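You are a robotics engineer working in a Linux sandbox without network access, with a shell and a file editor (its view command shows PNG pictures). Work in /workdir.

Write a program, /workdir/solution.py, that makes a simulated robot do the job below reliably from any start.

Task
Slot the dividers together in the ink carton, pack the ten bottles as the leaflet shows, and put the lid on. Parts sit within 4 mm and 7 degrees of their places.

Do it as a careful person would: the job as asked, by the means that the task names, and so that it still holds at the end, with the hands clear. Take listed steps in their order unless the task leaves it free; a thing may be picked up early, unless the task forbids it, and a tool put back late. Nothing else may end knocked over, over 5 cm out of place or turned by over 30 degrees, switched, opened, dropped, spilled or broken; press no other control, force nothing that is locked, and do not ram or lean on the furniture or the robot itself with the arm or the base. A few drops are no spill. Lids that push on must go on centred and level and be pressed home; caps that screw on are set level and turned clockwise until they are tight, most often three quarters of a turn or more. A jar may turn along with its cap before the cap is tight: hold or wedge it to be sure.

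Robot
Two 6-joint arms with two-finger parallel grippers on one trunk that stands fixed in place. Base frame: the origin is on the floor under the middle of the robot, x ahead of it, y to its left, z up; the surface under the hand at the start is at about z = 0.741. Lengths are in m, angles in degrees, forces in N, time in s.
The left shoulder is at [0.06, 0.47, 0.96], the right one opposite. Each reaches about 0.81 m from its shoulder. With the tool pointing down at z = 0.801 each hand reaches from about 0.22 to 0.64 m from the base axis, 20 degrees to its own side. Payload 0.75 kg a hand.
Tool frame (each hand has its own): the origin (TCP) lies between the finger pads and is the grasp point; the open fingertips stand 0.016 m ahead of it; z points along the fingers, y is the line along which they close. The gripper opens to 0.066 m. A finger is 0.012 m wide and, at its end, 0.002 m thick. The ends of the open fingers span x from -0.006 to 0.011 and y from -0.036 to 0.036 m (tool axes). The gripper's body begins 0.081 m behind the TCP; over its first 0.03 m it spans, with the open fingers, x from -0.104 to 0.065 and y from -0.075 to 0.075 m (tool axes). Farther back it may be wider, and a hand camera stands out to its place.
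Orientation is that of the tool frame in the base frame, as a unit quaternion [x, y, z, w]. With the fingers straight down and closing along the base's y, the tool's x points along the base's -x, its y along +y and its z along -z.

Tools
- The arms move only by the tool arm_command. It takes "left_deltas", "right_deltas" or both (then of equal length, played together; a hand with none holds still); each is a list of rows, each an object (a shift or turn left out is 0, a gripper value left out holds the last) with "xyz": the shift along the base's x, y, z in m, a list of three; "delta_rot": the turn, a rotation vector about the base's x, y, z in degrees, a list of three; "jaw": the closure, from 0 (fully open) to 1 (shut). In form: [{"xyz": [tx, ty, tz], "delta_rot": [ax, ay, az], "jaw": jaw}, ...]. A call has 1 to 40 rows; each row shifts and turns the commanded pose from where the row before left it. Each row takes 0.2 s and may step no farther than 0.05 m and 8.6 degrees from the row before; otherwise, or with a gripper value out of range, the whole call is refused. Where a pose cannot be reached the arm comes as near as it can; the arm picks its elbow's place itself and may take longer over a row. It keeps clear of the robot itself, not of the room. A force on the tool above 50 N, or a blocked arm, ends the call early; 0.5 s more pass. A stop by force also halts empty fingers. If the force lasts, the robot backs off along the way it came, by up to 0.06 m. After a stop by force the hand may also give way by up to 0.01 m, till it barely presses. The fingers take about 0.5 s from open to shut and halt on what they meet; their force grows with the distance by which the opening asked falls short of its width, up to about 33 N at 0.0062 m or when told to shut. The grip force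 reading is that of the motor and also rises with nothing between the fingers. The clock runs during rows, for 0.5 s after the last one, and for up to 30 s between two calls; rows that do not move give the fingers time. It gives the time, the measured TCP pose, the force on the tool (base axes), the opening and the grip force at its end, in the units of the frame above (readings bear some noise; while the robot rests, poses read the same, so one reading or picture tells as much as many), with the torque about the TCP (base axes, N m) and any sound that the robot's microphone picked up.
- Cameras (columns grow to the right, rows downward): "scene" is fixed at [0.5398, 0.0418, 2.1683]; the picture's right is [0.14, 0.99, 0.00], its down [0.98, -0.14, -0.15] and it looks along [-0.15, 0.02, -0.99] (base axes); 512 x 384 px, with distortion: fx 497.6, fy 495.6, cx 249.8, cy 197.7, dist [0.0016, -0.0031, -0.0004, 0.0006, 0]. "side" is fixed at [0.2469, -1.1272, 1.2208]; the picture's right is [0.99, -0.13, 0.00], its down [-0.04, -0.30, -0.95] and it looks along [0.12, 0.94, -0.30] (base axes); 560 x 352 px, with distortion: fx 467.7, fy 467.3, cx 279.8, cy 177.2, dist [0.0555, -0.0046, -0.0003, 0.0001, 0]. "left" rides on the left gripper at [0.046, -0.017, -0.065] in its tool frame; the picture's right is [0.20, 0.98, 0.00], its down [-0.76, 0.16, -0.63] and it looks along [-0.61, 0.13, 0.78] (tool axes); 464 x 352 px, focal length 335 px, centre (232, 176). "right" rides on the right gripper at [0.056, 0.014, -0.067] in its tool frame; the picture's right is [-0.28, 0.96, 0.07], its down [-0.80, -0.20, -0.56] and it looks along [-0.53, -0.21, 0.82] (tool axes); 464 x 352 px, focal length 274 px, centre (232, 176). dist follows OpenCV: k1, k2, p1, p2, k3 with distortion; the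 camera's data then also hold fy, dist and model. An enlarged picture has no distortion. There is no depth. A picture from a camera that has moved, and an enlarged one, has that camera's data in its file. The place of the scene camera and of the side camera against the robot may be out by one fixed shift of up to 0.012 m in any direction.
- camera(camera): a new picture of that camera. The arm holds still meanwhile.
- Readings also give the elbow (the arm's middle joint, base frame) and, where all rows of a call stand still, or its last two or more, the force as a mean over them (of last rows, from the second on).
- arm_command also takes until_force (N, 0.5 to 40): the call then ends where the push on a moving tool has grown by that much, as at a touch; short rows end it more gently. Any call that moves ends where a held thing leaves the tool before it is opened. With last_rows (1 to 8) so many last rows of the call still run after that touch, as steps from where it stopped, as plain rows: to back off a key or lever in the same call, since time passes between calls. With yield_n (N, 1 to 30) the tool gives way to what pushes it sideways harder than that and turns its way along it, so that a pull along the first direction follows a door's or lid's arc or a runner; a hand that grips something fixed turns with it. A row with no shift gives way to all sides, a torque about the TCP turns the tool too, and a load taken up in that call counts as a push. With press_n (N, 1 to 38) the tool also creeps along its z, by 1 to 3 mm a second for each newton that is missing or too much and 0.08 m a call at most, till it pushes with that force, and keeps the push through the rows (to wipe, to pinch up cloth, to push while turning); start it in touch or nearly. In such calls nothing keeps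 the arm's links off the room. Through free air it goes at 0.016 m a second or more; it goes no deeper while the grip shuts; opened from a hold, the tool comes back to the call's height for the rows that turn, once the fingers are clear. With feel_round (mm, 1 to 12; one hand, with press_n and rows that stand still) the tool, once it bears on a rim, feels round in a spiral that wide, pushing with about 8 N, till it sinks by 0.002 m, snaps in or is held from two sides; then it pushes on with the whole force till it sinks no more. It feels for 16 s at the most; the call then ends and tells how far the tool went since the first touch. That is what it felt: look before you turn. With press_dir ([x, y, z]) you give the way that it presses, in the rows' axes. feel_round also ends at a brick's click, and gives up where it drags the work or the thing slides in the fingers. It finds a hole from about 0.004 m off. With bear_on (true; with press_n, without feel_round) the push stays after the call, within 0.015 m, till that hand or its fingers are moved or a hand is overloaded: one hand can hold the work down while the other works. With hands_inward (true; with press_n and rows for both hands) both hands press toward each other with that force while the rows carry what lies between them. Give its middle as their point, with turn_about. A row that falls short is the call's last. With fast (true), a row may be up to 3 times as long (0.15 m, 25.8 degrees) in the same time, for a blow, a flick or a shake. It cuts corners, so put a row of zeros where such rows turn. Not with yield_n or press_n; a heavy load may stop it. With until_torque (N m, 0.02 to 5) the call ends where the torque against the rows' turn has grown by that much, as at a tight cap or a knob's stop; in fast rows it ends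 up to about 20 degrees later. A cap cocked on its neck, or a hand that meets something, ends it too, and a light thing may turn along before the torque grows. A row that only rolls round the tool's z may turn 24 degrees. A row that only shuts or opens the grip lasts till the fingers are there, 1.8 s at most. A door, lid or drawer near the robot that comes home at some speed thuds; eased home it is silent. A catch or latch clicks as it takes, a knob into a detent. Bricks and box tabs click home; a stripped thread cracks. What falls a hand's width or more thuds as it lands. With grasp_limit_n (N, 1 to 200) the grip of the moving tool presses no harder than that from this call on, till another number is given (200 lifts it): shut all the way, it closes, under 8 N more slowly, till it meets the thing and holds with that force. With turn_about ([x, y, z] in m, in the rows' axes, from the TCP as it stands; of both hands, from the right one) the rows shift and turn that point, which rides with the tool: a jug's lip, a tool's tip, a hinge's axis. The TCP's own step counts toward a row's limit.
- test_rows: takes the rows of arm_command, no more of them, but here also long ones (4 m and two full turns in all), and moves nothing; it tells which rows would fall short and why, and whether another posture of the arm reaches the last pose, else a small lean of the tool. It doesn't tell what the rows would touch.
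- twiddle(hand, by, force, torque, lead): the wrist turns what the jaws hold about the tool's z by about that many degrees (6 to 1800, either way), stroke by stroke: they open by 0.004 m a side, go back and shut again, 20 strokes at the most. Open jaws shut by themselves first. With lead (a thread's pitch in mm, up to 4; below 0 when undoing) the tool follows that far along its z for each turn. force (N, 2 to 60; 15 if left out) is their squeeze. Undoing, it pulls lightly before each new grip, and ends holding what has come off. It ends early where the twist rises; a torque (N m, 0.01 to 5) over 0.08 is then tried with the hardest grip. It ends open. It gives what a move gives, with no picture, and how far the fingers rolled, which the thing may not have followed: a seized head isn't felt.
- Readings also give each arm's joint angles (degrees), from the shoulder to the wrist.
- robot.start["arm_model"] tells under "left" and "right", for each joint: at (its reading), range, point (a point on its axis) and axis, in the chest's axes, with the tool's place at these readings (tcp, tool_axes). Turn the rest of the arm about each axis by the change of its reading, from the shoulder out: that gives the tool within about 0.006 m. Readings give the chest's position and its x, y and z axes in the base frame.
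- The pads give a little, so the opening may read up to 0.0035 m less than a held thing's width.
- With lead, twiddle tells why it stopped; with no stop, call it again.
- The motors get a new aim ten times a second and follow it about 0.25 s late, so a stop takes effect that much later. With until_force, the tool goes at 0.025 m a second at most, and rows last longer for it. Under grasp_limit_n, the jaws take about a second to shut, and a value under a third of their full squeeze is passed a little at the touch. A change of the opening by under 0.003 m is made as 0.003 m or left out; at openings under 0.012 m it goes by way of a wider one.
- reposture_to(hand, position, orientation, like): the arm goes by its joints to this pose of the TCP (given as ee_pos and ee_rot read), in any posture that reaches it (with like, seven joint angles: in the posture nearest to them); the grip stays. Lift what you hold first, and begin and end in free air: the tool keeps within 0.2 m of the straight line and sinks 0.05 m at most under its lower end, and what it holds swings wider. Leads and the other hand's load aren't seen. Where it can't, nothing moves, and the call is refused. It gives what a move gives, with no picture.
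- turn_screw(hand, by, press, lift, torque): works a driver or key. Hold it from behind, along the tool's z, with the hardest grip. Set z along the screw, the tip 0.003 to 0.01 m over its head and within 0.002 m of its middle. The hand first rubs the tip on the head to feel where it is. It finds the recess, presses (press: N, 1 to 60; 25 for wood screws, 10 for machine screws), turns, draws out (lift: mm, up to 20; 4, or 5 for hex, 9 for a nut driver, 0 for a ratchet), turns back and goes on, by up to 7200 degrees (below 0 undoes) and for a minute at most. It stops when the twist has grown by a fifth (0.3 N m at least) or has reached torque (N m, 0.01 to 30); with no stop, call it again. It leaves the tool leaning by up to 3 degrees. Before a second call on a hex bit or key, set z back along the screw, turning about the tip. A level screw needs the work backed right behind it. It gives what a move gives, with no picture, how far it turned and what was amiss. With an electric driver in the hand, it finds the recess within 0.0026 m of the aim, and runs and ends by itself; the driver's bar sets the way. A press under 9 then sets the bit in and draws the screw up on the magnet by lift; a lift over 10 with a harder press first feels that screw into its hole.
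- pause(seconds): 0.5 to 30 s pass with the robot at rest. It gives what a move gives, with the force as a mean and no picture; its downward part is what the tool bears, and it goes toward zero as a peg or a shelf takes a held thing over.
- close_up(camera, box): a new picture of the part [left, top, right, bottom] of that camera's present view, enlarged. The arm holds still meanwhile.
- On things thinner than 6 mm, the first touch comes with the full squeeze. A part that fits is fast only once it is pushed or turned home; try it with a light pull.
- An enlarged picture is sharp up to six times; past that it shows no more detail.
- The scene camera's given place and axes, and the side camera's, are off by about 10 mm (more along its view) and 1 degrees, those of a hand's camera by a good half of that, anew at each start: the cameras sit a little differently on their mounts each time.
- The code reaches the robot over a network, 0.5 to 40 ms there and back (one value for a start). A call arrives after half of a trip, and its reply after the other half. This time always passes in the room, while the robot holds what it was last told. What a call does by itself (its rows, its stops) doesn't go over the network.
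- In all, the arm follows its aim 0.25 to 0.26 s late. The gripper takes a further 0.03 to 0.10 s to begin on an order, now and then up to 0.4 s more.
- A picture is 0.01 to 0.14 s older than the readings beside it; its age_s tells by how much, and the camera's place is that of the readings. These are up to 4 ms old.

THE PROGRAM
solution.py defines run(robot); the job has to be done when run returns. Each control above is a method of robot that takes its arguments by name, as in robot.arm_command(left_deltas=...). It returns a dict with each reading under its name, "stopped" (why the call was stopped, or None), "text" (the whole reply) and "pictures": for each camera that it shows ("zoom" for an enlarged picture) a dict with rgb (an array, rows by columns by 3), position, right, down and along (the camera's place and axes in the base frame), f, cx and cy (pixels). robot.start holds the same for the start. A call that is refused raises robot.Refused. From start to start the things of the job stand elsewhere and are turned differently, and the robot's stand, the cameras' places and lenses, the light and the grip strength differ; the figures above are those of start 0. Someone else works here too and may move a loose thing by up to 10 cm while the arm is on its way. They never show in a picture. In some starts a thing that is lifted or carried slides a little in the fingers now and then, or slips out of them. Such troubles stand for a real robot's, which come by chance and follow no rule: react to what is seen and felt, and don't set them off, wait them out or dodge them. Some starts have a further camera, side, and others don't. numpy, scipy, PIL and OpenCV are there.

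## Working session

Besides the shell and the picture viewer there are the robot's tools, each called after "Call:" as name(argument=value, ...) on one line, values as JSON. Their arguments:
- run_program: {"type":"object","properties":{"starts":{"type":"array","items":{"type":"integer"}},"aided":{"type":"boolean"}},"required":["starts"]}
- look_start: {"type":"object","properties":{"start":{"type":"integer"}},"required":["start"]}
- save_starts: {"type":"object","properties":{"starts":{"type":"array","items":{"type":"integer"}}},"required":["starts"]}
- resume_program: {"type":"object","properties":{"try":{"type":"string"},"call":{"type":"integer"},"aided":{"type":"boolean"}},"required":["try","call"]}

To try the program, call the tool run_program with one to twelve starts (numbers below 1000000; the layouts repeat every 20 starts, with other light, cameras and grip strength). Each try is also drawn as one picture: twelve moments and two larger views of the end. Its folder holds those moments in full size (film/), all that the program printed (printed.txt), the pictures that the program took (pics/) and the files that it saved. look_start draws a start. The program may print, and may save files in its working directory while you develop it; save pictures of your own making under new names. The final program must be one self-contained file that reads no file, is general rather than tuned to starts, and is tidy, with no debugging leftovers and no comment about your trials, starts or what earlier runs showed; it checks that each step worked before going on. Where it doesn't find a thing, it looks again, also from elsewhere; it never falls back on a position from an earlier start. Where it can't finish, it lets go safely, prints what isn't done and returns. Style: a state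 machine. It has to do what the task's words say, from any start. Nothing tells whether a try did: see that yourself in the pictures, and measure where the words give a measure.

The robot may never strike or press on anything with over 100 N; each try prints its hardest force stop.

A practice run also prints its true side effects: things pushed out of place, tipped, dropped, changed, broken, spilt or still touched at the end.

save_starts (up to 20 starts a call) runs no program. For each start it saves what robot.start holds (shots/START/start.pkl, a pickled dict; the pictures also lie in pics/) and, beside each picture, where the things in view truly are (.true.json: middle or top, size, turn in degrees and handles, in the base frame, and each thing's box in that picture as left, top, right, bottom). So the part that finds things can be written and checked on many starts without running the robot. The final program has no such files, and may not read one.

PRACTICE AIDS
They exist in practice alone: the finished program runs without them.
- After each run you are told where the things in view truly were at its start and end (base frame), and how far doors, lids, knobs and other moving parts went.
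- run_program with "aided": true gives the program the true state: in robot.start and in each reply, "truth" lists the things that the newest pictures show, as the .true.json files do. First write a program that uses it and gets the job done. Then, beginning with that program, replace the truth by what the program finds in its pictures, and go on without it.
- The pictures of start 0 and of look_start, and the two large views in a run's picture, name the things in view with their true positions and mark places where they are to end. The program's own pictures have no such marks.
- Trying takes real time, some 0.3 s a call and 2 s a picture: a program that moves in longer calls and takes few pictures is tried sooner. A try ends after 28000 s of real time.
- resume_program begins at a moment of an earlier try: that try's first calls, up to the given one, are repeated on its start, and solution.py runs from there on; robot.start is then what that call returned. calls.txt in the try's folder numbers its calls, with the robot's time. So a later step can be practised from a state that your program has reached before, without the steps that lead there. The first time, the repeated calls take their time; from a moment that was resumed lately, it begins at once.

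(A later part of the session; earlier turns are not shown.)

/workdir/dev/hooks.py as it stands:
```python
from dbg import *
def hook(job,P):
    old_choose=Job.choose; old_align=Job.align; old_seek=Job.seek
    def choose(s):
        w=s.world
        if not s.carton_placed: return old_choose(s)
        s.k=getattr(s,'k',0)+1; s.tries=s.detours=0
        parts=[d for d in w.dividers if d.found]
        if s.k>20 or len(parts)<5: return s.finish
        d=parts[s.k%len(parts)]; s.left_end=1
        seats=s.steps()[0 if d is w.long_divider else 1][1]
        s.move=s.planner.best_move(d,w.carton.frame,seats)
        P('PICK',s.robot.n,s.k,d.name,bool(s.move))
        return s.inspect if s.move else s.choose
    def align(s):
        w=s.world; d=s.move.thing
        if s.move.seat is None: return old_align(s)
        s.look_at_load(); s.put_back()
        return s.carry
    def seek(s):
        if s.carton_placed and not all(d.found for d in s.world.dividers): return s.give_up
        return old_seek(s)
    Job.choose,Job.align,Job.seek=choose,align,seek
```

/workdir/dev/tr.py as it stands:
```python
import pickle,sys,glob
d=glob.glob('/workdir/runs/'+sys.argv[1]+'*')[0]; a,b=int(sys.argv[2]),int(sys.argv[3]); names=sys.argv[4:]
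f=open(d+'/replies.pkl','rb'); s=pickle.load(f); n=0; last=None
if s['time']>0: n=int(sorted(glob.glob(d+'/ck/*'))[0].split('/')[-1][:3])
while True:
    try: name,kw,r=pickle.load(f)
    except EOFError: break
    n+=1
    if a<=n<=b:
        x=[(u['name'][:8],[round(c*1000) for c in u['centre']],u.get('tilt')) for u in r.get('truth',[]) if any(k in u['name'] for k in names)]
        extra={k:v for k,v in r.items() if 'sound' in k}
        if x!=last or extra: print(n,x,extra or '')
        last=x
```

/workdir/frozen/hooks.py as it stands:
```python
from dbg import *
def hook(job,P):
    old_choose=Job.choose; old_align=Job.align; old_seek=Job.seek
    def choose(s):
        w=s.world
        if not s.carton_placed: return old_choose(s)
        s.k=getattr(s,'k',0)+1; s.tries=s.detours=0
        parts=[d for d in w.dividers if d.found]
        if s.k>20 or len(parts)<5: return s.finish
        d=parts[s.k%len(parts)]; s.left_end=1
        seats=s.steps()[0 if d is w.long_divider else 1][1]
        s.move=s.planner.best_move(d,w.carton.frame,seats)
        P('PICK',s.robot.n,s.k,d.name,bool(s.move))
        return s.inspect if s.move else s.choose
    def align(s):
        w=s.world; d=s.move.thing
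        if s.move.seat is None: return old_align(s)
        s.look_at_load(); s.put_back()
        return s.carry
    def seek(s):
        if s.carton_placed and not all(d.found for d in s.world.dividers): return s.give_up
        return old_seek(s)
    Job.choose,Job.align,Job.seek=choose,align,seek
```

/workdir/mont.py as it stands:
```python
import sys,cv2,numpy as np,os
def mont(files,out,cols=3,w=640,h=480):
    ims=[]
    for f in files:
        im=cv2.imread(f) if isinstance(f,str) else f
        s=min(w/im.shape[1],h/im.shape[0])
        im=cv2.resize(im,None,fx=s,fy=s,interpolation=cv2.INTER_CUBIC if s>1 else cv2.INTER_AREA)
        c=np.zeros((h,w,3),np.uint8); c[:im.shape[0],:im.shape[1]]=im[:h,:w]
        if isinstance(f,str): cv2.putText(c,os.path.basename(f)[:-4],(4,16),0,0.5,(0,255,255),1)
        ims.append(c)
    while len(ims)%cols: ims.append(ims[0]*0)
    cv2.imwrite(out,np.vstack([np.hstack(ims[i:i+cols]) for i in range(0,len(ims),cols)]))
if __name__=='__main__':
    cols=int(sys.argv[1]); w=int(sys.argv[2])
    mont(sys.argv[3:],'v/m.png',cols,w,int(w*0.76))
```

Call:
run_program(starts=[301,205,300], aided=true)

```text
start 301: the program ran to its end; ended at 1657 s after 982 calls; force stops 0; side effects: none; picture: runs/034_start301/film.png
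truly, at the start (base frame, m): ink carton middle [0.481, 0.105, 0.76], turned 44.0 degrees; long divider middle [0.495, 0.354, 0.765], turned -97.0 degrees; short divider middle [0.359, 0.369, 0.765], turned 83.0 degrees; short divider middle [0.393, 0.366, 0.765], turned 83.0 degrees; short divider middle [0.427, 0.362, 0.765], turned 83.0 degrees; short divider middle [0.461, 0.358, 0.765], turned 83.0 degrees; ink bottle middle [0.434, -0.041, 0.771], turned -58.0 degrees; ink bottle middle [0.467, -0.173, 0.771], turned -138.0 degrees; ink bottle middle [0.636, -0.056, 0.771], turned -37.0 degrees; ink bottle middle [0.336, 0.191, 0.771], turned -95.0 degrees; ink bottle middle [0.547, -0.412, 0.771], turned 179.0 degrees; ink bottle middle [0.341, 0.009, 0.771], turned 54.0 degrees; ink bottle middle [0.521, -0.024, 0.771], turned -76.0 degrees; ink bottle middle [0.609, -0.291, 0.771], turned 94.0 degrees; ink bottle middle [0.634, 0.219, 0.771], turned -69.0 degrees; ink bottle middle [0.394, -0.204, 0.771], turned -36.0 degrees
truly, at the end (base frame, m): ink carton middle [0.346, 0.056, 0.76], turned -90.0 degrees; long divider middle [0.529, 0.348, 0.752], turned -97.0 degrees; short divider middle [0.399, 0.364, 0.765], turned 83.0 degrees; short divider middle [0.433, 0.362, 0.765], turned 83.0 degrees; short divider middle [0.468, 0.357, 0.765], turned 83.0 degrees; short divider middle [0.499, 0.352, 0.765], turned 83.0 degrees; ink bottle middle [0.434, -0.041, 0.771], turned -58.0 degrees; ink bottle middle [0.467, -0.173, 0.771], turned -138.0 degrees; ink bottle middle [0.636, -0.056, 0.771], turned -37.0 degrees; ink bottle middle [0.336, 0.191, 0.771], turned -95.0 degrees; ink bottle middle [0.547, -0.412, 0.771], turned 179.0 degrees; ink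 bottle middle [0.342, -0.128, 0.771], turned 54.0 degrees; ink bottle middle [0.521, -0.024, 0.771], turned -76.0 degrees; ink bottle middle [0.609, -0.291, 0.771], turned 94.0 degrees; ink bottle middle [0.634, 0.219, 0.771], turned -69.0 degrees; ink bottle middle [0.394, -0.204, 0.771], turned -36.0 degrees
171 Setback: the short divider does not sit in the fingers as it should.
185 Setback: the short divider does not sit in the fingers as it should.
199 Setback: the short divider does not sit in the fingers as it should.
213 Setback: the short divider does not sit in the fingers as it should.
470 Setback: the long divider does not go in.
633 Setback: the long divider does not go in.
802 Setback: the long divider does not go in.
914 Setback: the rack is not where it was.
945 Setback: the left arm stopped: stopped in row 4 (left hand): the held thing left the tool; the commanded pose is now the measured one.
979 Setback: the long divider is not where it should be.
980 Not done, not in place: long divider, short divider, short divider, short divider, short divider, blue bottle, blue bottle, blue bottle, red bottle, red bottle, red bottle, blue bottle, red bottle, black bottle, black bottle, lid.
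packed 0 cpu 106

start 205: the program ran to its end; ended at 1146 s after 788 calls; force stops 0; side effects: none; picture: runs/034_start205/film.png
truly, at the start (base frame, m): ink carton middle [0.508, 0.197, 0.763], turned -3.0 degrees; long divider middle [0.458, 0.456, 0.768], turned 64.0 degrees; short divider middle [0.331, 0.517, 0.768], turned -116.0 degrees; short divider middle [0.363, 0.502, 0.768], turned 64.0 degrees; short divider middle [0.395, 0.487, 0.768], turned 64.0 degrees; short divider middle [0.427, 0.471, 0.768], turned 64.0 degrees; ink bottle middle [0.461, -0.198, 0.774], turned 30.0 degrees; ink bottle middle [0.634, 0.015, 0.774], turned -45.0 degrees; ink bottle middle [0.667, -0.182, 0.774], turned -175.0 degrees; ink bottle middle [0.451, -0.346, 0.774], turned -56.0 degrees; ink bottle middle [0.345, 0.164, 0.774], turned -137.0 degrees; ink bottle middle [0.66, -0.05, 0.774], turned 163.0 degrees; ink bottle middle [0.457, 0.029, 0.774], turned -50.0 degrees; ink bottle middle [0.372, -0.172, 0.774], turned 91.0 degrees; ink bottle middle [0.375, -0.009, 0.774], turned 94.0 degrees; ink bottle middle [0.362, -0.226, 0.774], turned -152.0 degrees
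truly, at the end (base frame, m): ink carton middle [0.434, 0.12, 0.763], turned 30.0 degrees; long divider middle [0.463, 0.48, 0.768], turned 67.0 degrees; short divider middle [0.333, 0.533, 0.768], turned -113.0 degrees; short divider middle [0.365, 0.519, 0.768], turned 67.0 degrees; short divider middle [0.398, 0.507, 0.768], turned 67.0 degrees; short divider middle [0.43, 0.491, 0.768], turned 67.0 degrees; ink bottle middle [0.461, -0.198, 0.774], turned 30.0 degrees; ink bottle middle [0.634, 0.015, 0.774], turned -45.0 degrees; ink bottle middle [0.667, -0.182, 0.774], turned -175.0 degrees; ink bottle middle [0.451, -0.346, 0.774], turned -56.0 degrees; ink bottle middle [0.345, 0.164, 0.774], turned -137.0 degrees; ink bottle middle [0.66, -0.05, 0.774], turned 163.0 degrees; ink bottle middle [0.457, 0.029, 0.774], turned -50.0 degrees; ink bottle middle [0.372, -0.172, 0.774], turned 91.0 degrees; ink bottle middle [0.375, -0.009, 0.774], turned 94.0 degrees; ink bottle middle [0.362, -0.226, 0.774], turned -152.0 degrees
786 Not done, not in place: long divider, short divider, short divider, short divider, short divider, red bottle, blue bottle, blue bottle, blue bottle, red bottle, blue bottle, red bottle, red bottle, black bottle, black bottle, lid.
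packed 0 cpu 88

start 300: the program ran to its end; ended at 347 s after 262 calls; force stops 0; side effects: none; picture: runs/034_start300/film.png
truly, at the start (base frame, m): ink carton middle [0.364, 0.112, 0.773], turned 127.0 degrees; long divider middle [0.363, 0.404, 0.778], turned 99.0 degrees; short divider middle [0.223, 0.381, 0.778], turned 99.0 degrees; short divider middle [0.254, 0.407, 0.778], turned 100.0 degrees; short divider middle [0.293, 0.392, 0.778], turned 99.0 degrees; short divider middle [0.328, 0.398, 0.778], turned 99.0 degrees; ink bottle middle [0.543, 0.066, 0.784], turned -74.0 degrees; ink bottle middle [0.256, -0.33, 0.784], turned 19.0 degrees; ink bottle middle [0.332, -0.07, 0.784], turned -103.0 degrees; ink bottle middle [0.424, -0.112, 0.784], turned -78.0 degrees; ink bottle middle [0.53, -0.238, 0.784], turned 69.0 degrees; ink bottle middle [0.437, -0.214, 0.784], turned -76.0 degrees; ink bottle middle [0.534, -0.125, 0.784], turned -100.0 degrees; ink bottle middle [0.355, -0.122, 0.784], turned -165.0 degrees; ink bottle middle [0.253, -0.25, 0.784], turned -95.0 degrees; ink bottle middle [0.382, -0.339, 0.784], turned -117.0 degrees
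truly, at the end (base frame, m): ink carton middle [0.346, 0.04, 0.773], turned -151.0 degrees; long divider middle [0.364, 0.404, 0.778], turned 100.0 degrees; short divider middle [0.223, 0.381, 0.778], turned 100.0 degrees; short divider middle [0.255, 0.407, 0.778], turned 100.0 degrees; short divider middle [0.294, 0.392, 0.778], turned 100.0 degrees; short divider middle [0.327, 0.394, 0.764], turned 100.0 degrees; ink bottle middle [0.543, 0.066, 0.784], turned -74.0 degrees; ink bottle middle [0.256, -0.33, 0.784], turned 19.0 degrees; ink bottle middle [0.332, -0.07, 0.784], turned -103.0 degrees; ink bottle middle [0.424, -0.112, 0.784], turned -78.0 degrees; ink bottle middle [0.53, -0.238, 0.784], turned 69.0 degrees; ink bottle middle [0.437, -0.214, 0.784], turned -76.0 degrees; ink bottle middle [0.534, -0.125, 0.784], turned -100.0 degrees; ink bottle middle [0.355, -0.122, 0.784], turned -165.0 degrees; ink bottle middle [0.253, -0.25, 0.784], turned -95.0 degrees; ink bottle middle [0.382, -0.339, 0.784], turned -117.0 degrees
106 Setback: the short divider does not sit in the fingers as it should.
120 Setback: the short divider does not sit in the fingers as it should.
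134 Setback: the short divider does not sit in the fingers as it should.
148 Setback: the short divider does not sit in the fingers as it should.
162 Setback: the short divider does not sit in the fingers as it should.
176 Setback: the short divider does not sit in the fingers as it should.
190 Setback: the short divider does not sit in the fingers as it should.
204 Setback: the short divider does not sit in the fingers as it should.
218 Setback: the short divider does not sit in the fingers as it should.
232 Setback: the short divider does not sit in the fingers as it should.
260 Not done, not in place: long divider, short divider, short divider, short divider, short divider, blue bottle, red bottle, red bottle, blue bottle, red bottle, blue bottle, blue bottle, black bottle, red bottle, black bottle, lid.
packed 0 cpu 43
```

```bash
cd /workdir/dev; export OMP_NUM_THREADS=1; mv hooks.py hooks_putback.py; grep -E "see .*short.*FAIL" ../runs/034_start300/log.txt ../runs/034_start301/log.txt | cut -c1-130 | head -16; python3 tr.py 034_start300 100 107 short | sed 's/short di//g'; cd ..; ls runs/034_start300/ov runs/034_start301/ov | tr '\n' ' '; python3 mont.py 3 600 runs/034_start300/ov/{106,120,148}.png runs/034_start301/ov/{171,185,213}.png
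```

```text
../runs/034_start300/log.txt:    see 106 short divider q0.27 n116 [0.3 -0.2 -0.5 -0.2 -0.2 0] sd [8.4 0.3 5.6 0.3 8 0.3] FAIL
../runs/034_start300/log.txt:    see 120 short divider q0.27 n108 [0 0 0 0 0 0] sd [8.4 0.3 5.6 0.3 8 0.3] FAIL
../runs/034_start300/log.txt:    see 134 short divider q0.28 n110 [0 0 0 0 0 0] sd [8.4 0.3 5.6 0.3 8 0.3] FAIL
../runs/034_start300/log.txt:    see 148 short divider q0.27 n114 [0 0 0 0 0 0] sd [8.4 0.3 5.6 0.3 8 0.3] FAIL
../runs/034_start300/log.txt:    see 162 short divider q0.30 n114 [0 0 0 0 0 0] sd [8.4 0.3 5.6 0.3 8 0.3] FAIL
../runs/034_start300/log.txt:    see 176 short divider q0.27 n109 [0 0 0 0 0 0] sd [8.4 0.3 5.6 0.3 8 0.3] FAIL
../runs/034_start300/log.txt:    see 190 short divider q0.27 n112 [0 0 0 0 0 0] sd [8.4 0.3 5.6 0.3 8 0.3] FAIL
../runs/034_start300/log.txt:    see 204 short divider q0.27 n109 [0 0 0 0 0 0] sd [8.4 0.3 5.6 0.3 8 0.3] FAIL
../runs/034_start300/log.txt:    see 218 short divider q0.25 n108 [0 0 0 0 0 0] sd [8.4 0.3 5.6 0.3 8 0.3] FAIL
../runs/034_start300/log.txt:    see 232 short divider q0.27 n114 [0 0 0 0 0 0] sd [8.4 0.3 5.6 0.3 8 0.3] FAIL
../runs/034_start301/log.txt:    see 171 short divider q0.28 n116 [-1.3 -0.3 0.4 -0.3 -0.3 -0.1] sd [8.2 0.3 5.5 0.3 8 0.3] FAIL
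../runs/034_start301/log.txt:    see 185 short divider q0.23 n147 [0 0 0 0 0 0] sd [8.2 0.3 5.5 0.3 8 0.3] FAIL
../runs/034_start301/log.txt:    see 199 short divider q0.27 n141 [0 0 0 0 0 0] sd [8.2 0.3 5.5 0.3 8 0.3] FAIL
../runs/034_start301/log.txt:    see 213 short divider q0.33 n131 [0 0 0 0 0 0] sd [8.2 0.3 5.5 0.3 8 0.3] FAIL
../runs/034_start301/log.txt:    see 898 short divider q0.09 n113 [0 0 0 0 0 0] sd [0.7 0.3 0.3 0.3 0.3 0.4] FAIL
../runs/034_start301/log.txt:    see 898 short divider q0.46 n131 [0 0 0 0 0 0] sd [0.6 0.4 0.3 0.4 0.2 0.4] FAIL
100 [('', [223, 381, 778], 0), ('', [254, 407, 778], 0), ('', [293, 392, 778], 0), ('', [329, 398, 802], 1)] 
102 [('', [223, 381, 778], 0), ('', [254, 407, 778], 0), ('', [293, 392, 778], 0), ('', [328, 398, 887], 1)] 
103 [('', [223, 381, 778], 0), ('', [254, 407, 778], 0), ('', [293, 392, 778], 0), ('', [288, 9, 871], 1)] 
104 [('', [223, 381, 778], 0), ('', [254, 407, 778], 0), ('', [293, 392, 778], 0), ('', [288, 8, 871], 1)] 
105 [('', [223, 381, 778], 0), ('', [254, 407, 778], 0), ('', [293, 392, 778], 0), ('', [330, 396, 880], 2)] 
106 [('', [223, 381, 778], 0), ('', [254, 407, 778], 0), ('', [293, 392, 778], 0), ('', [330, 396, 879], 2)] 
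107 [('', [223, 381, 778], 0), ('', [254, 407, 778], 0), ('', [293, 392, 778], 0), ('', [328, 398, 888], 2)] 
runs/034_start300/ov: 027.png 029.png 106.png 118.png 120.png 134.png 148.png 162.png 176.png 190.png 204.png 218.png 232.png  runs/034_start301/ov: 171.png 185.png 199.png 213.png 898.png 900.png 914.png 951.png 966.png 974.png 975.png 977.png 979.png 
```

View /workdir/v/m.png

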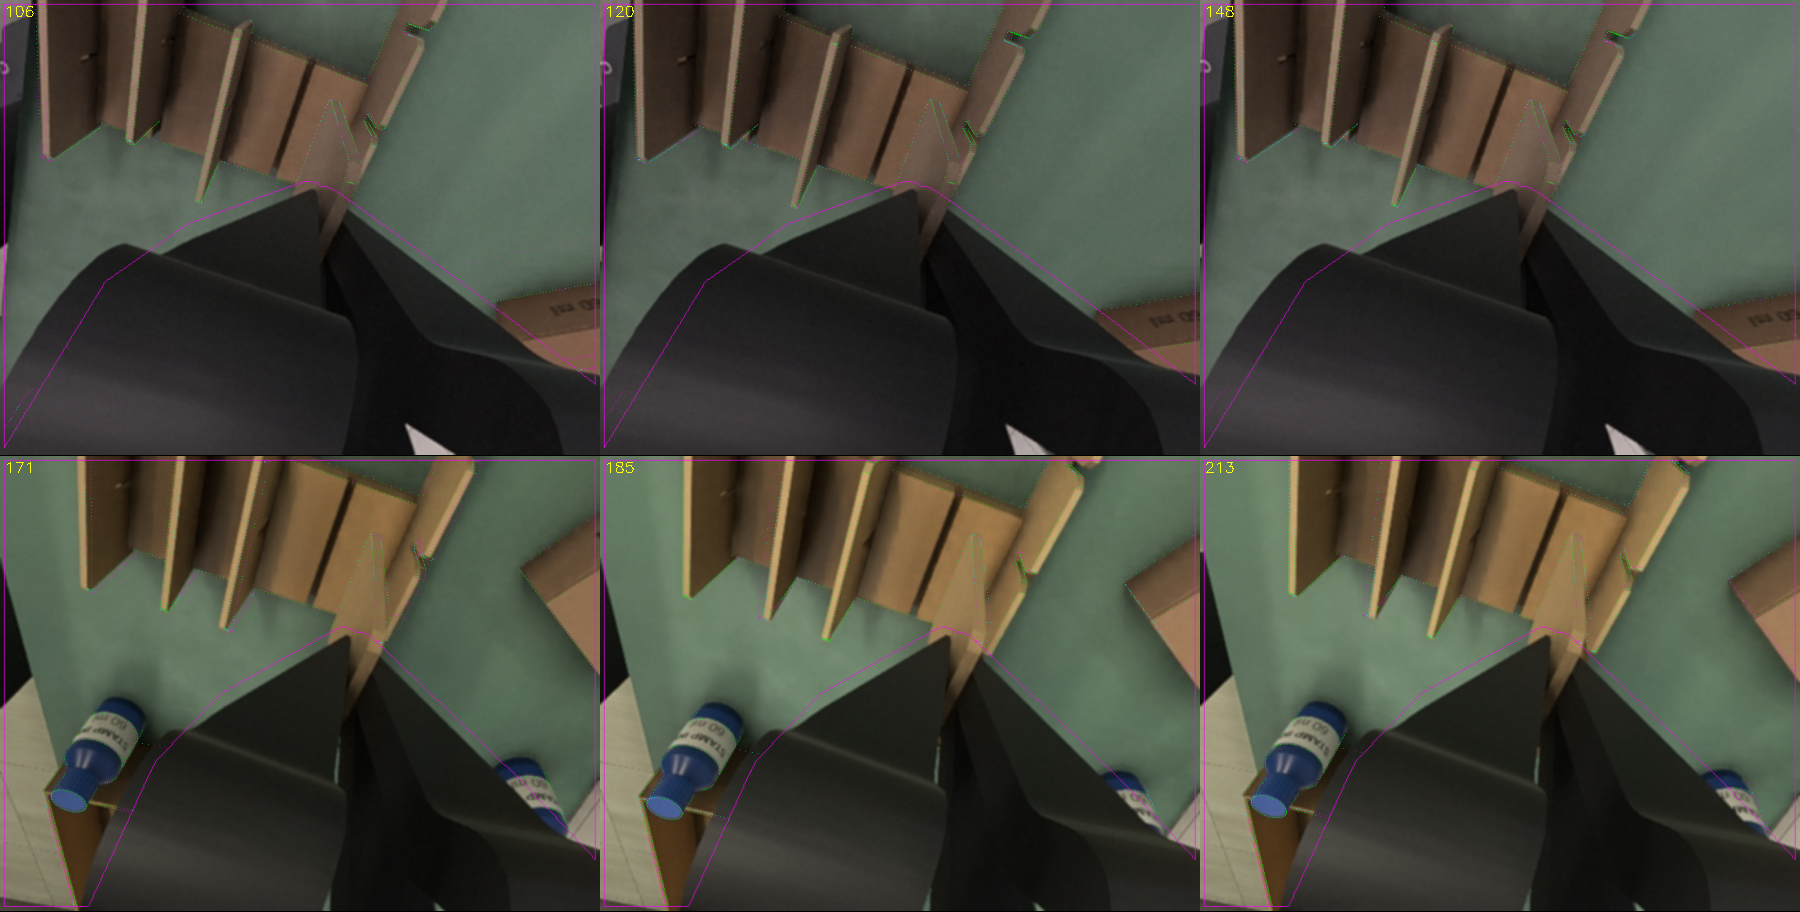

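```bash
cd /workdir && ls && wc -l src/* && cat src/10_base* src/20_shapes*
```

```text
dev
frozen
mont.py
pics
runs
shots
solution.py
src
src_023
src_030
src_032
start0
v
   255 src/10_base.py
   259 src/20_shapes.py
   222 src/30_vision.py
   367 src/40_world.py
   344 src/50_arm.py
   223 src/60_plan.py
   542 src/70_job.py
  2212 total
"""Packs the ink carton: slots the dividers together, puts in the ten bottles, fits the lid.

The parts fit to about a millimetre, while the arms and cameras are off by far more. So every
picture is matched against the outlines of the parts, and the matches feed one Kalman filter that
holds the parts' poses together with the errors of the cameras and the joints. A state machine
(class Job) works from that estimate and checks each step by sight and by feel.

Lengths are in metres and angles in radians; the shapes of the parts are written in millimetres.
A pose is a 4 x 4 matrix.
"""
import itertools
from collections import namedtuple

import cv2
import numpy as np
from numpy.linalg import inv, norm
from scipy.spatial.transform import Rotation

MM = 1e-3
DEG = np.pi / 180
IDENTITY = np.eye(4)


# ------------------------------------------------------------------------------------ geometry

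def shift(x=0.0, y=0.0, z=0.0):
    """A pure shift; arrays give a stack of poses."""
    offset = np.stack(np.broadcast_arrays(x, y, z), axis=-1)
    pose = np.tile(np.eye(4), offset.shape[:-1] + (1, 1))
    pose[..., :3, 3] = offset
    return pose


def turn(axis, angle):
    """A pure turn about "x", "y" or "z"; an array gives a stack of poses."""
    i, j = {"x": (1, 2), "y": (2, 0), "z": (0, 1)}[axis]
    pose = shift(np.zeros(np.shape(angle)))
    pose[..., i, i] = pose[..., j, j] = np.cos(angle)
    pose[..., j, i] = np.sin(angle)
    pose[..., i, j] = -np.sin(angle)
    return pose


def stretch(scale):
    return np.eye(4) * np.where(np.arange(4) < 3, np.asarray(scale)[..., None, None], 1)


def to_pose(step):
    """The pose of a step: a shift and a rotation vector."""
    step = np.asarray(step, float)
    pose = shift(step[..., 0], step[..., 1], step[..., 2])
    pose[..., :3, :3] = Rotation.from_rotvec(step[..., 3:6]).as_matrix()
    return pose


def to_step(pose):
    return np.r_[pose[:3, 3], Rotation.from_matrix(pose[:3, :3]).as_rotvec()]


def step_between(start, end):
    """The shift and rotation vector, in the base's axes, that lead from one pose to another."""
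    return np.r_[end[:3, 3] - start[:3, 3], to_step(end @ inv(start))[3:]]


def carry(pose, points):
    """Points (n, 3) of a frame, as seen from outside it."""
    return points @ np.swapaxes(pose[..., :3, :3], -1, -2) + pose[..., None, :3, 3]


def raised(pose, height):
    return shift(z=height) @ pose


def yaw_of(pose):
    return np.arctan2(pose[..., 1, 0], pose[..., 0, 0])


def on_ground(pose):
    """The level pose at height zero with the same place and yaw."""
    return shift(*pose[:2, 3]) @ turn("z", yaw_of(pose))


def tilt_of(pose):
    return np.arccos(np.clip(pose[..., 2, 2], -1, 1))


def unit(vectors):
    return vectors / np.maximum(norm(vectors, axis=-1, keepdims=True), 1e-12)


def ramp(value, zero, one):
    return np.clip((value - zero) / (one - zero), 0, 1)


def grid(*axes):
    """All combinations of the given values, as one flat array for each axis."""
    return [values.ravel() for values in np.meshgrid(*axes, indexing="ij")]


def spread(x, y, z, roll, pitch, yaw):
    """Six sizes that go with a step, given in millimetres and degrees."""
    return np.array([x * MM, y * MM, z * MM, roll * DEG, pitch * DEG, yaw * DEG])


# ---------------------------------------------------------------------------------- kinematics

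ELBOW_OFFSET, UPPER_ARM, FOREARM, HAND_LENGTH = 0.05955, 0.3, 0.3, 0.1998
SHOULDERS = {"left": shift(0.06, 0.47, 0.96), "right": shift(0.06, -0.47, 0.96)}
POINTING_DOWN = turn("y", np.pi)


def joint_frames(q):
    """The frames of the six joints and of the tool, seen from the shoulder."""
    frames = [turn("z", q[..., 0])]
    for link in (turn("y", q[..., 1]),
                 shift(ELBOW_OFFSET, 0, UPPER_ARM) @ turn("y", q[..., 2] - np.pi / 2),
                 shift(FOREARM) @ turn("x", q[..., 3]),
                 turn("y", q[..., 4]),
                 turn("x", q[..., 5]),
                 shift(HAND_LENGTH) @ turn("y", np.pi / 2)):
        frames.append(frames[-1] @ link)
    return frames


def joint_twists(frames):
    """For each joint a column: the velocity that it gives the origin, and its axis."""
    axes = np.array([frame[:3, k] for frame, k in zip(frames, (2, 1, 1, 0, 1, 0))])
    points = np.array([frame[:3, 3] for frame in frames[:6]])
    return np.hstack([np.cross(points, axes), axes]).T


def joints_for(tool):
    """Joint angles for tool poses seen from the shoulder; NaN where out of reach."""
    x, y, z = np.moveaxis(tool[..., :3, 3] - HAND_LENGTH * tool[..., :3, 2], -1, 0)
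    upper, crank = np.hypot(ELBOW_OFFSET, UPPER_ARM), np.arctan2(ELBOW_OFFSET, UPPER_ARM)
    span = np.sqrt(x * x + y * y + z * z)
    with np.errstate(invalid="ignore"):
        rise = np.arccos((upper ** 2 + span ** 2 - FOREARM ** 2) / (2 * upper * span))
        bend = np.arccos((upper ** 2 + FOREARM ** 2 - span ** 2) / (2 * upper * FOREARM))
    waist = np.arctan2(y, x)
    shoulder = np.pi / 2 - np.arctan2(z, np.hypot(x, y)) - rise - crank
    elbow = np.pi - bend + crank
    wrist = turn("y", np.pi / 2 - shoulder - elbow) @ turn("z", -waist) @ tool @ turn("y", -np.pi / 2)
    return np.stack([waist, shoulder, elbow,
                     np.arctan2(wrist[..., 1, 0], -wrist[..., 2, 0]),
                     np.arccos(np.clip(wrist[..., 0, 0], -1, 1)),
                     np.arctan2(wrist[..., 0, 1], wrist[..., 0, 2])], axis=-1)


# ------------------------------------------------------------------------------- the estimate

class Belief:
    """A joint Gaussian estimate of everything that is only roughly known."""

    def __init__(self):
        self.mean = np.zeros(0)
        self.cov = np.zeros((0, 0))

    def add(self, sigma):
        """Adds unknowns with mean zero and returns their place in the state."""
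        span = slice(len(self.mean), len(self.mean) + len(sigma))
        self.mean = np.pad(self.mean, (0, len(sigma)))
        self.cov = np.pad(self.cov, (0, len(sigma)))
        self.reset(span, sigma)
        return span

    def reset(self, span, sigma):
        self.mean[span] = self.cov[span, :] = self.cov[:, span] = 0
        self.cov[span, span] = np.diag(np.square(sigma))

    def absorb(self, model, info, pull):
        """Iterated Kalman update with the likelihood exp(pull . m - m . info . m / 2).

        model() gives m and its Jacobian at the present mean.
        """
        start = self.mean.copy()
        for _ in range(3):
            value, jacobian = model()
            cross = self.cov @ jacobian.T
            gain = cross @ inv(np.eye(len(value)) + info @ jacobian @ cross)
            self.mean = start + gain @ (pull + info @ (jacobian @ (self.mean - start) - value))
        cov = self.cov - gain @ info @ cross.T
        self.cov = (cov + cov.T) / 2


class Frame:
    """A pose in the estimate: a nominal pose on a parent frame, followed by an unknown step."""

    def __init__(self, belief, parent, nominal, sigma):
        self.belief, self.parent, self.nominal = belief, parent, nominal
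        self.span = belief.add(sigma)

    def put(self, parent, nominal, sigma):
        """Forgets what was known and starts afresh on this parent."""
        self.parent, self.nominal = parent, nominal
        self.belief.reset(self.span, sigma)

    def loosen(self, sigma):
        """Allows for a further unknown step."""
        self.belief.cov[self.span, self.span] += np.diag(np.square(sigma))

    @property
    def local(self):
        return self.nominal @ to_pose(self.belief.mean[self.span])

    @property
    def pose(self):
        return self.parent.pose @ self.local if self.parent else self.local

    def linearise(self):
        """The pose, and its twist in the base frame for each unknown of the estimate."""
        base, twists = (self.parent.linearise() if self.parent
                        else (np.eye(4), np.zeros((6, len(self.belief.mean)))))
        pose, axes = base @ self.local, (base @ self.nominal)[:3, :3]
        twists[:, self.span] = np.block([[axes, np.cross(pose[:3, 3], axes.T).T],
                                         [np.zeros((3, 3)), axes]])
        return pose, twists


class ToolFrame:
    """A hand's true pose: the joint readings, each with an unknown offset, from the shoulder."""

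    OFFSETS = np.array([0.8, 0.5, 0.5, 3.0, 3.0, 2.0]) * DEG

    def __init__(self, belief, shoulder):
        self.belief, self.shoulder = belief, shoulder
        self.span = belief.add(self.OFFSETS)
        self.reading = np.zeros(6)

    def frames_at(self, reading):
        shoulder = self.shoulder.pose
        return [shoulder @ frame for frame in joint_frames(reading + self.belief.mean[self.span])]

    def reading_for(self, pose):
        return joints_for(inv(self.shoulder.pose) @ pose) - self.belief.mean[self.span]

    @property
    def pose(self):
        return self.frames_at(self.reading)[-1]

    def linearise(self):
        twists, frames = self.shoulder.linearise()[1], self.frames_at(self.reading)
        twists[:, self.span] = joint_twists(frames)
        return frames[-1], twists


def own_steps(pose, twists):
    """Twists in the base frame, written as steps of a frame at that pose."""
    back = pose[:3, :3].T
    return np.vstack([back @ (twists[:3] + np.cross(twists[3:].T, pose[:3, 3]).T), back @ twists[3:]])


def root_of(cov):
    values, vectors = np.linalg.eigh(cov)
    return vectors * np.sqrt(np.maximum(values, 0))


# -------------------------------------------------------------------------------------- shapes
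# Each has its origin in the middle of its foot and its length along x.

CARTON_SIZE, WALL, FLOOR = (220.0, 90.3, 62.65), 2.85, 3.8
LID_SIZE, HANDLE_LENGTH, HANDLE_HEIGHT, HANDLE_RADIUS = (229.0, 99.15, 43.7), 78.0, 67.65, 3.85
RACK_SIZE, RACK_FLOOR, RACK_SLOTS = (68.3, 172.7, 21.0), 7.7, 35.3 * np.arange(-2, 3)
LONG_LENGTH, SHORT_LENGTH, CARD_THICKNESS, CARD_HEIGHT, CHAMFER = 212.7, 82.9, 2.85, 56.9, 2.95
BODY_RADIUS, BODY_HEIGHT, CAP_RADIUS, CAP_FOOT, BOTTLE_HEIGHT = 18.6, 53.9, 11.15, 65.0, 84.25
LABEL_HEIGHTS = (19.7, 47.0)
CELL_PITCH = 43.35
SLOTS = CELL_PITCH * np.array([-1.5, 1.5, -0.5, 0.5])
LEAFLET_WIDTH, LEAFLET_HEIGHT, LEAFLET_LEAN = 441.0, 319.0, 29 * DEG

INKS = ("red", "blue", "black")
EAST, NORTH, UP = np.eye(3)


class Shape:
    """What a thing looks like and what room it takes.

    edges: points on its outlines, for exact matching. Each row holds the point, the way the edge
        runs, the normals of the two faces that meet there, whether the first of them is a top face
        that catches the light and, for the outline of a round bar, the bar's radius.
    boxes, drums: solids, for what it hides and what may hit it.
    probes: pairs of points that should both have (or not both have) a colour, for finding it.
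    least_match: a match of its edges that is worse than this may be chance.
    """

    def __init__(self, least_match=0.56):
        self.least_match = least_match
        self.edges, self.boxes, self.drums, self.probes = np.zeros((0, 14)), [], [], []

    @property
    def extent(self):
        """No solid part is farther than this from the origin."""
        return max([norm(np.maximum(-low, high)) for low, high in self.boxes]
                   + [norm(drum[1:]) for drum in self.drums])

    @property
    def height(self):
        return max([high[2] for _, high in self.boxes] + [drum[1] for drum in self.drums])

    def add_edge(self, points, tangent, face, other_face, lit=False, radius=0.0):
        rows = np.zeros((len(points), 14))
        rows[:, 0:3], rows[:, 3:6], rows[:, 6:9], rows[:, 9:12] = points * MM, tangent, face, other_face
        rows[:, 12], rows[:, 13] = lit, radius * MM
        self.edges = np.vstack([self.edges, rows])

    def add_line(self, start, end, face, other_face, pitch=2.0, **kind):
        way = np.subtract(end, start)
        count = max(1, round(norm(way) / pitch))
        self.add_edge(start + np.outer((np.arange(count) + 0.5) / count, way), unit(way),
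                      face, other_face, **kind)

    def add_bar(self, start, end, radius, pitch=1.0):
        for side in (-1, 1):
            self.add_line(start, end, UP, -UP, pitch, radius=side * radius)

    def add_box(self, low, high):
        self.boxes.append((np.multiply(low, MM), np.multiply(high, MM)))

    def add_probes(self, colour, weight, points, twins=None):
        pairs = np.stack([points, points if twins is None else twins]) * MM
        self.probes.append((colour, weight, pairs))


def radials(count):
    angles = np.arange(count) * 2 * np.pi / count
    return np.column_stack([np.cos(angles), np.sin(angles), np.zeros(count)])


def border(length, width, pitch):
    """Points round a level rectangle."""
    corners = np.array([[1, 1, 0], [-1, 1, 0], [-1, -1, 0], [1, -1, 0], [1, 1, 0]]) * [length, width, 0] / 2
    return np.vstack([np.linspace(a, b, max(1, round(norm(b - a) / pitch)), endpoint=False)
                      for a, b in itertools.pairwise(corners)])


def block_shape(size, least_match, wall=None):
    """A brown block, or with a wall thickness an open box."""
    shape, half, top = Shape(least_match), np.array([size[0], size[1], 0]) / 2, size[2] * UP
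    for out in (EAST, NORTH, -EAST, -NORTH):
        along = np.cross(UP, out)
        a, b = (out - along) * half, (out + along) * half
        shape.add_line(a + top, b + top, UP, out, lit=True)
        shape.add_line(a, b, out, out, pitch=5)
        shape.add_line(b, b + top, out, along)
        if wall:
            shape.add_line(a + top + wall * (along - out), b + top - wall * (along + out), UP, -out, lit=True)
            shape.add_box(*np.sort([a, b + top - wall * out], axis=0))
    shape.add_box(-half, half + (FLOOR * UP if wall else top))
    for weight, margin in ((0.7, -8), (0.3, -40), (-1, 10)):
        points = border(size[0] + margin, size[1] + margin, 18)
        shape.add_probes("brown", weight, points, points + top)
    return shape


def lid_shape():
    shape, end, height = block_shape(LID_SIZE, 0.55), HANDLE_LENGTH / 2, HANDLE_HEIGHT
    shape.add_bar((8 - end, 0, height), (end - 8, 0, height), HANDLE_RADIUS)
    shape.add_box((-end - HANDLE_RADIUS, -HANDLE_RADIUS, LID_SIZE[2]),
                  (end + HANDLE_RADIUS, HANDLE_RADIUS, height + HANDLE_RADIUS))
    bar = np.linspace((8 - end, 0, height), (end - 8, 0, height), 7)
    shape.add_probes("brown", -0.3, bar)
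    return shape


def carton_shape():
    shape = block_shape(CARTON_SIZE, 0.5, WALL)
    shape.add_probes("white", -2, np.linspace((0, -35, CARTON_SIZE[2]), (0, 35, CARTON_SIZE[2]), 15))
    return shape


def divider_shape(length, slots):
    """A card with cut corners; slots are those that open upward."""
    shape, end, top, cut = Shape(0.5 if len(slots) else 0.56), length / 2, CARD_HEIGHT, CHAMFER
    outline = [(cut - end, 0), (-end, cut), (-end, top - cut), (cut - end, top)]
    for x in sorted(slots):
        outline += [(x - 5, top), (x - 2, top - 5), (x - 2, top / 2),
                    (x + 2, top / 2), (x + 2, top - 5), (x + 5, top)]
    outline += [(end - cut, top), (end, top - cut), (end, cut), (end - cut, 0), (cut - end, 0)]
    corners = np.insert(np.array(outline, float), 1, 0, axis=1)
    normals = unit(np.cross(np.diff(corners, axis=0), NORTH))
    half = NORTH * CARD_THICKNESS / 2
    for k, (a, b) in enumerate(itertools.pairwise(corners)):
        for side in (-1, 1):
            shape.add_line(a + side * half, b + side * half, normals[k], side * NORTH,
                           pitch=1.5, lit=normals[k][2] > 0.6)
        tells_length = abs(a[0]) == end - cut and a[2] == top
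        shape.add_line(a - half / 2, a + half / 2, normals[k], normals[k - 1], pitch=0.16 if tells_length else 0.7)
    shape.add_box(-end * EAST - half, end * EAST + half + top * UP)
    return shape


def full_rack_shape():
    """The rack with the upper edge of a card over each slot."""
    shape = block_shape(RACK_SIZE, 0.45)
    for slot, side in itertools.product(RACK_SLOTS, (-1, 1)):
        middle = (slot + side * CARD_THICKNESS / 2) * NORTH + (RACK_FLOOR + CARD_HEIGHT) * UP
        shape.add_line(middle - 30 * EAST, middle + 30 * EAST, UP, side * NORTH, lit=True)
    return shape


def bottle_shape(ink):
    shape, out = Shape(), radials(64)
    around = np.cross(UP, out)
    shape.add_edge(CAP_RADIUS * out + BOTTLE_HEIGHT * UP, around, UP, out)
    shape.add_edge(BODY_RADIUS * out + BODY_HEIGHT * UP, around, -out, -out)
    for height in LABEL_HEIGHTS:
        shape.add_edge(BODY_RADIUS * out + height * UP, around, out - 0.1 * UP, out - 0.1 * UP)
    shape.add_bar((CAP_FOOT + 2) * UP, (BOTTLE_HEIGHT - 1) * UP, CAP_RADIUS, pitch=1.5)
    shape.add_bar(6 * UP, (BODY_HEIGHT - 1) * UP, BODY_RADIUS, pitch=2.0)
    shape.drums = MM * np.array([[0, BODY_HEIGHT, BODY_RADIUS], [0, BODY_HEIGHT + 5, BODY_RADIUS - 4],
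                                 [CAP_FOOT, BOTTLE_HEIGHT, CAP_RADIUS]])
    out = radials(10)
    shape.add_probes(ink, 0.5, (CAP_RADIUS - 3) * out + BOTTLE_HEIGHT * UP)
    shape.add_probes(ink, 0.5, (BODY_RADIUS - 3) * out + BODY_HEIGHT * UP)
    shape.add_probes("table", -0.3, (BODY_RADIUS - 4) * out + 8 * UP)
    ring = (BODY_RADIUS + 4) * out
    shape.add_probes(ink, -1, ring + LABEL_HEIGHTS[1] * UP, (CAP_RADIUS + 5) * out + BOTTLE_HEIGHT * UP)
    return shape


def fallen_bottle_shape(ink):
    """Only the probes, for a bottle that lies along x with the middle of its label over the origin."""
    def upper_side(lengths, radius):
        along, angle = grid(lengths - np.mean(LABEL_HEIGHTS), np.array([-35, 0, 35]) * DEG)
        return np.column_stack([along, radius * np.sin(angle), BODY_RADIUS + radius * np.cos(angle)])

    shape, label = Shape(), upper_side((24, 30, 37, 43), BODY_RADIUS)
    shape.add_probes(ink, 0.4, upper_side((5, 14, 51), BODY_RADIUS))
    shape.add_probes(ink, 0.3, upper_side((60, 70, 80), CAP_RADIUS))
    shape.add_probes("white", 0.3, label)
    shape.add_probes(ink, -0.5, label)
    shape.add_probes("table", -0.5, label)
    return shape


def on_leaflet(left, right, bottom, top, count=3):
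    """Points of a patch of the sheet, which is measured from the middle of its lower edge."""
    across, up = grid(np.linspace(left, right, count), np.linspace(bottom, top, count))
    return np.column_stack([up * np.sin(LEAFLET_LEAN), -across, up * np.cos(LEAFLET_LEAN) + 2])


def leaflet_shape():
    shape, half = Shape(), LEAFLET_WIDTH / 2
    for low, high in itertools.pairwise(np.linspace(0, LEAFLET_HEIGHT, 13)):
        shape.add_box((low * np.sin(LEAFLET_LEAN), -half, 0), (220, half, high * np.cos(LEAFLET_LEAN)))
    blank = [(115, 210, 108, 185), (0, 210, 294, 312), (-212, -168, 8, 92), (-45, 16, 8, 80),
             (195, 214, 8, 90), (85, 125, 47, 49)]
    drawn = [(29, 182, 17, 38), (29, 182, 58, 79), (-135, -75, 35, 55), (-190, -130, 218, 232),
             (35, 70, 135, 148)]
    beside = [(-half - 7, -half - 7, 10, 300), (half + 7, half + 7, 10, 300), (-200, 200, -10, -10)]
    for colour, weight, patches in (("white", 0.5, blank), ("brown", 0.5, drawn), ("white", -0.5, drawn),
                                    ("brown", -0.5, blank), ("white", -0.2, beside)):
        shape.add_probes(colour, weight, np.vstack([on_leaflet(*patch) for patch in patches]))
    return shape


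def fingers_shape():
    """The edges of the fully open fingers that their own camera sees, in the tool frame."""
    shape = Shape(0.75)
    for side in (-1, 1):
        for line in (((-2.1, 33.33, 17.05), (8.0, 33.33, 17.05)), ((-2.1, 33.33, 17.05), (-11.69, 35.92, -10.58)),
                     ((8.0, 35.11, 17.05), (13.56, 47.16, -10.58))):
            shape.add_line(*np.multiply(line, (1, side, 1)), UP, -UP, pitch=0.7)
    return shape


OPEN_FINGERS = fingers_shape()
CARTON, LID, LEAFLET = carton_shape(), lid_shape(), leaflet_shape()
RACK, FULL_RACK = block_shape(RACK_SIZE, 0.45), full_rack_shape()
LONG_DIVIDER, SHORT_DIVIDER = divider_shape(LONG_LENGTH, SLOTS), divider_shape(SHORT_LENGTH, ())
BOTTLES = {ink: bottle_shape(ink) for ink in INKS}
FALLEN_BOTTLES = {ink: fallen_bottle_shape(ink) for ink in INKS}


def distance_to(shape, points):
    """How far points of the shape's own frame are from its solids; below zero inside."""
    excesses = [np.maximum(low - points, points - high) for low, high in shape.boxes]
    for low, high, radius in shape.drums:
        excesses.append(np.stack([norm(points[..., :2], axis=-1) - radius,
                                  np.maximum(low - points[..., 2], points[..., 2] - high)], axis=-1))
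    return np.min([norm(np.maximum(excess, 0), axis=-1) + np.minimum(excess.max(axis=-1), 0)
                   for excess in excesses], axis=0)


def skin_of(shape):
    """Points round the top and the foot of a shape's solids."""
    rims = [border(*(high - low)[:2], 0.008) + np.r_[(low + high)[:2] / 2, z]
            for low, high in shape.boxes for z in (low[2], high[2])]
    return np.vstack(rims + [drum[2] * radials(12) + z * UP for drum in shape.drums for z in drum[:2]])


def hidden_by(boxes, drums, eye, points, margin):
    """Which points the solids, grown by the margin, hide from the eye."""
    rays, hidden = points - eye + 1e-12, np.zeros(len(points), bool)
    for low, high in boxes:
        near, far = np.sort([(low - margin - eye) / rays, (high + margin - eye) / rays], axis=0)
        hidden |= np.maximum(near.max(axis=1), 0) < np.minimum(far.min(axis=1), 1)
    for low, high, radius in drums:
        near, far = np.sort(np.outer([low - margin - eye[2], high + margin - eye[2]], 1 / rays[:, 2]), axis=0)
        square = np.sum(rays[:, :2] ** 2, axis=1)
        nearest = -rays[:, :2] @ eye[:2] / square
        half = np.sqrt(np.maximum(nearest ** 2 - (eye[:2] @ eye[:2] - (radius + margin) ** 2) / square, 0))
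        hidden |= np.maximum(near, nearest - half).clip(min=0) < np.minimum(far, nearest + half).clip(max=1)
    return hidden


def finger_points(gap):
    """Points along the edges of the two fingers, in the tool frame: (2, n, 3)."""
    levels = np.array([17, 13, 9, 4, 0, -6, -13, -20, -29, -38, -46, -52, -58, -66, -81])
    back, front, inner, outer = (np.interp(levels, [-81, -58, -46, -29, 17], values) for values in (
        [-17, -21, -25, -18.5, -2.5], [17, 20, 22, 17.5, 8], [5, 5, 5, 4, 0], [25, 25, 25, 22, 2]))
    finger = np.vstack([np.column_stack([x, y, levels]) for x in (back, front) for y in (inner, outer)])
    finger = finger * MM + gap / 2 * NORTH
    return np.stack([finger, finger * [1, -1, 1]])
```

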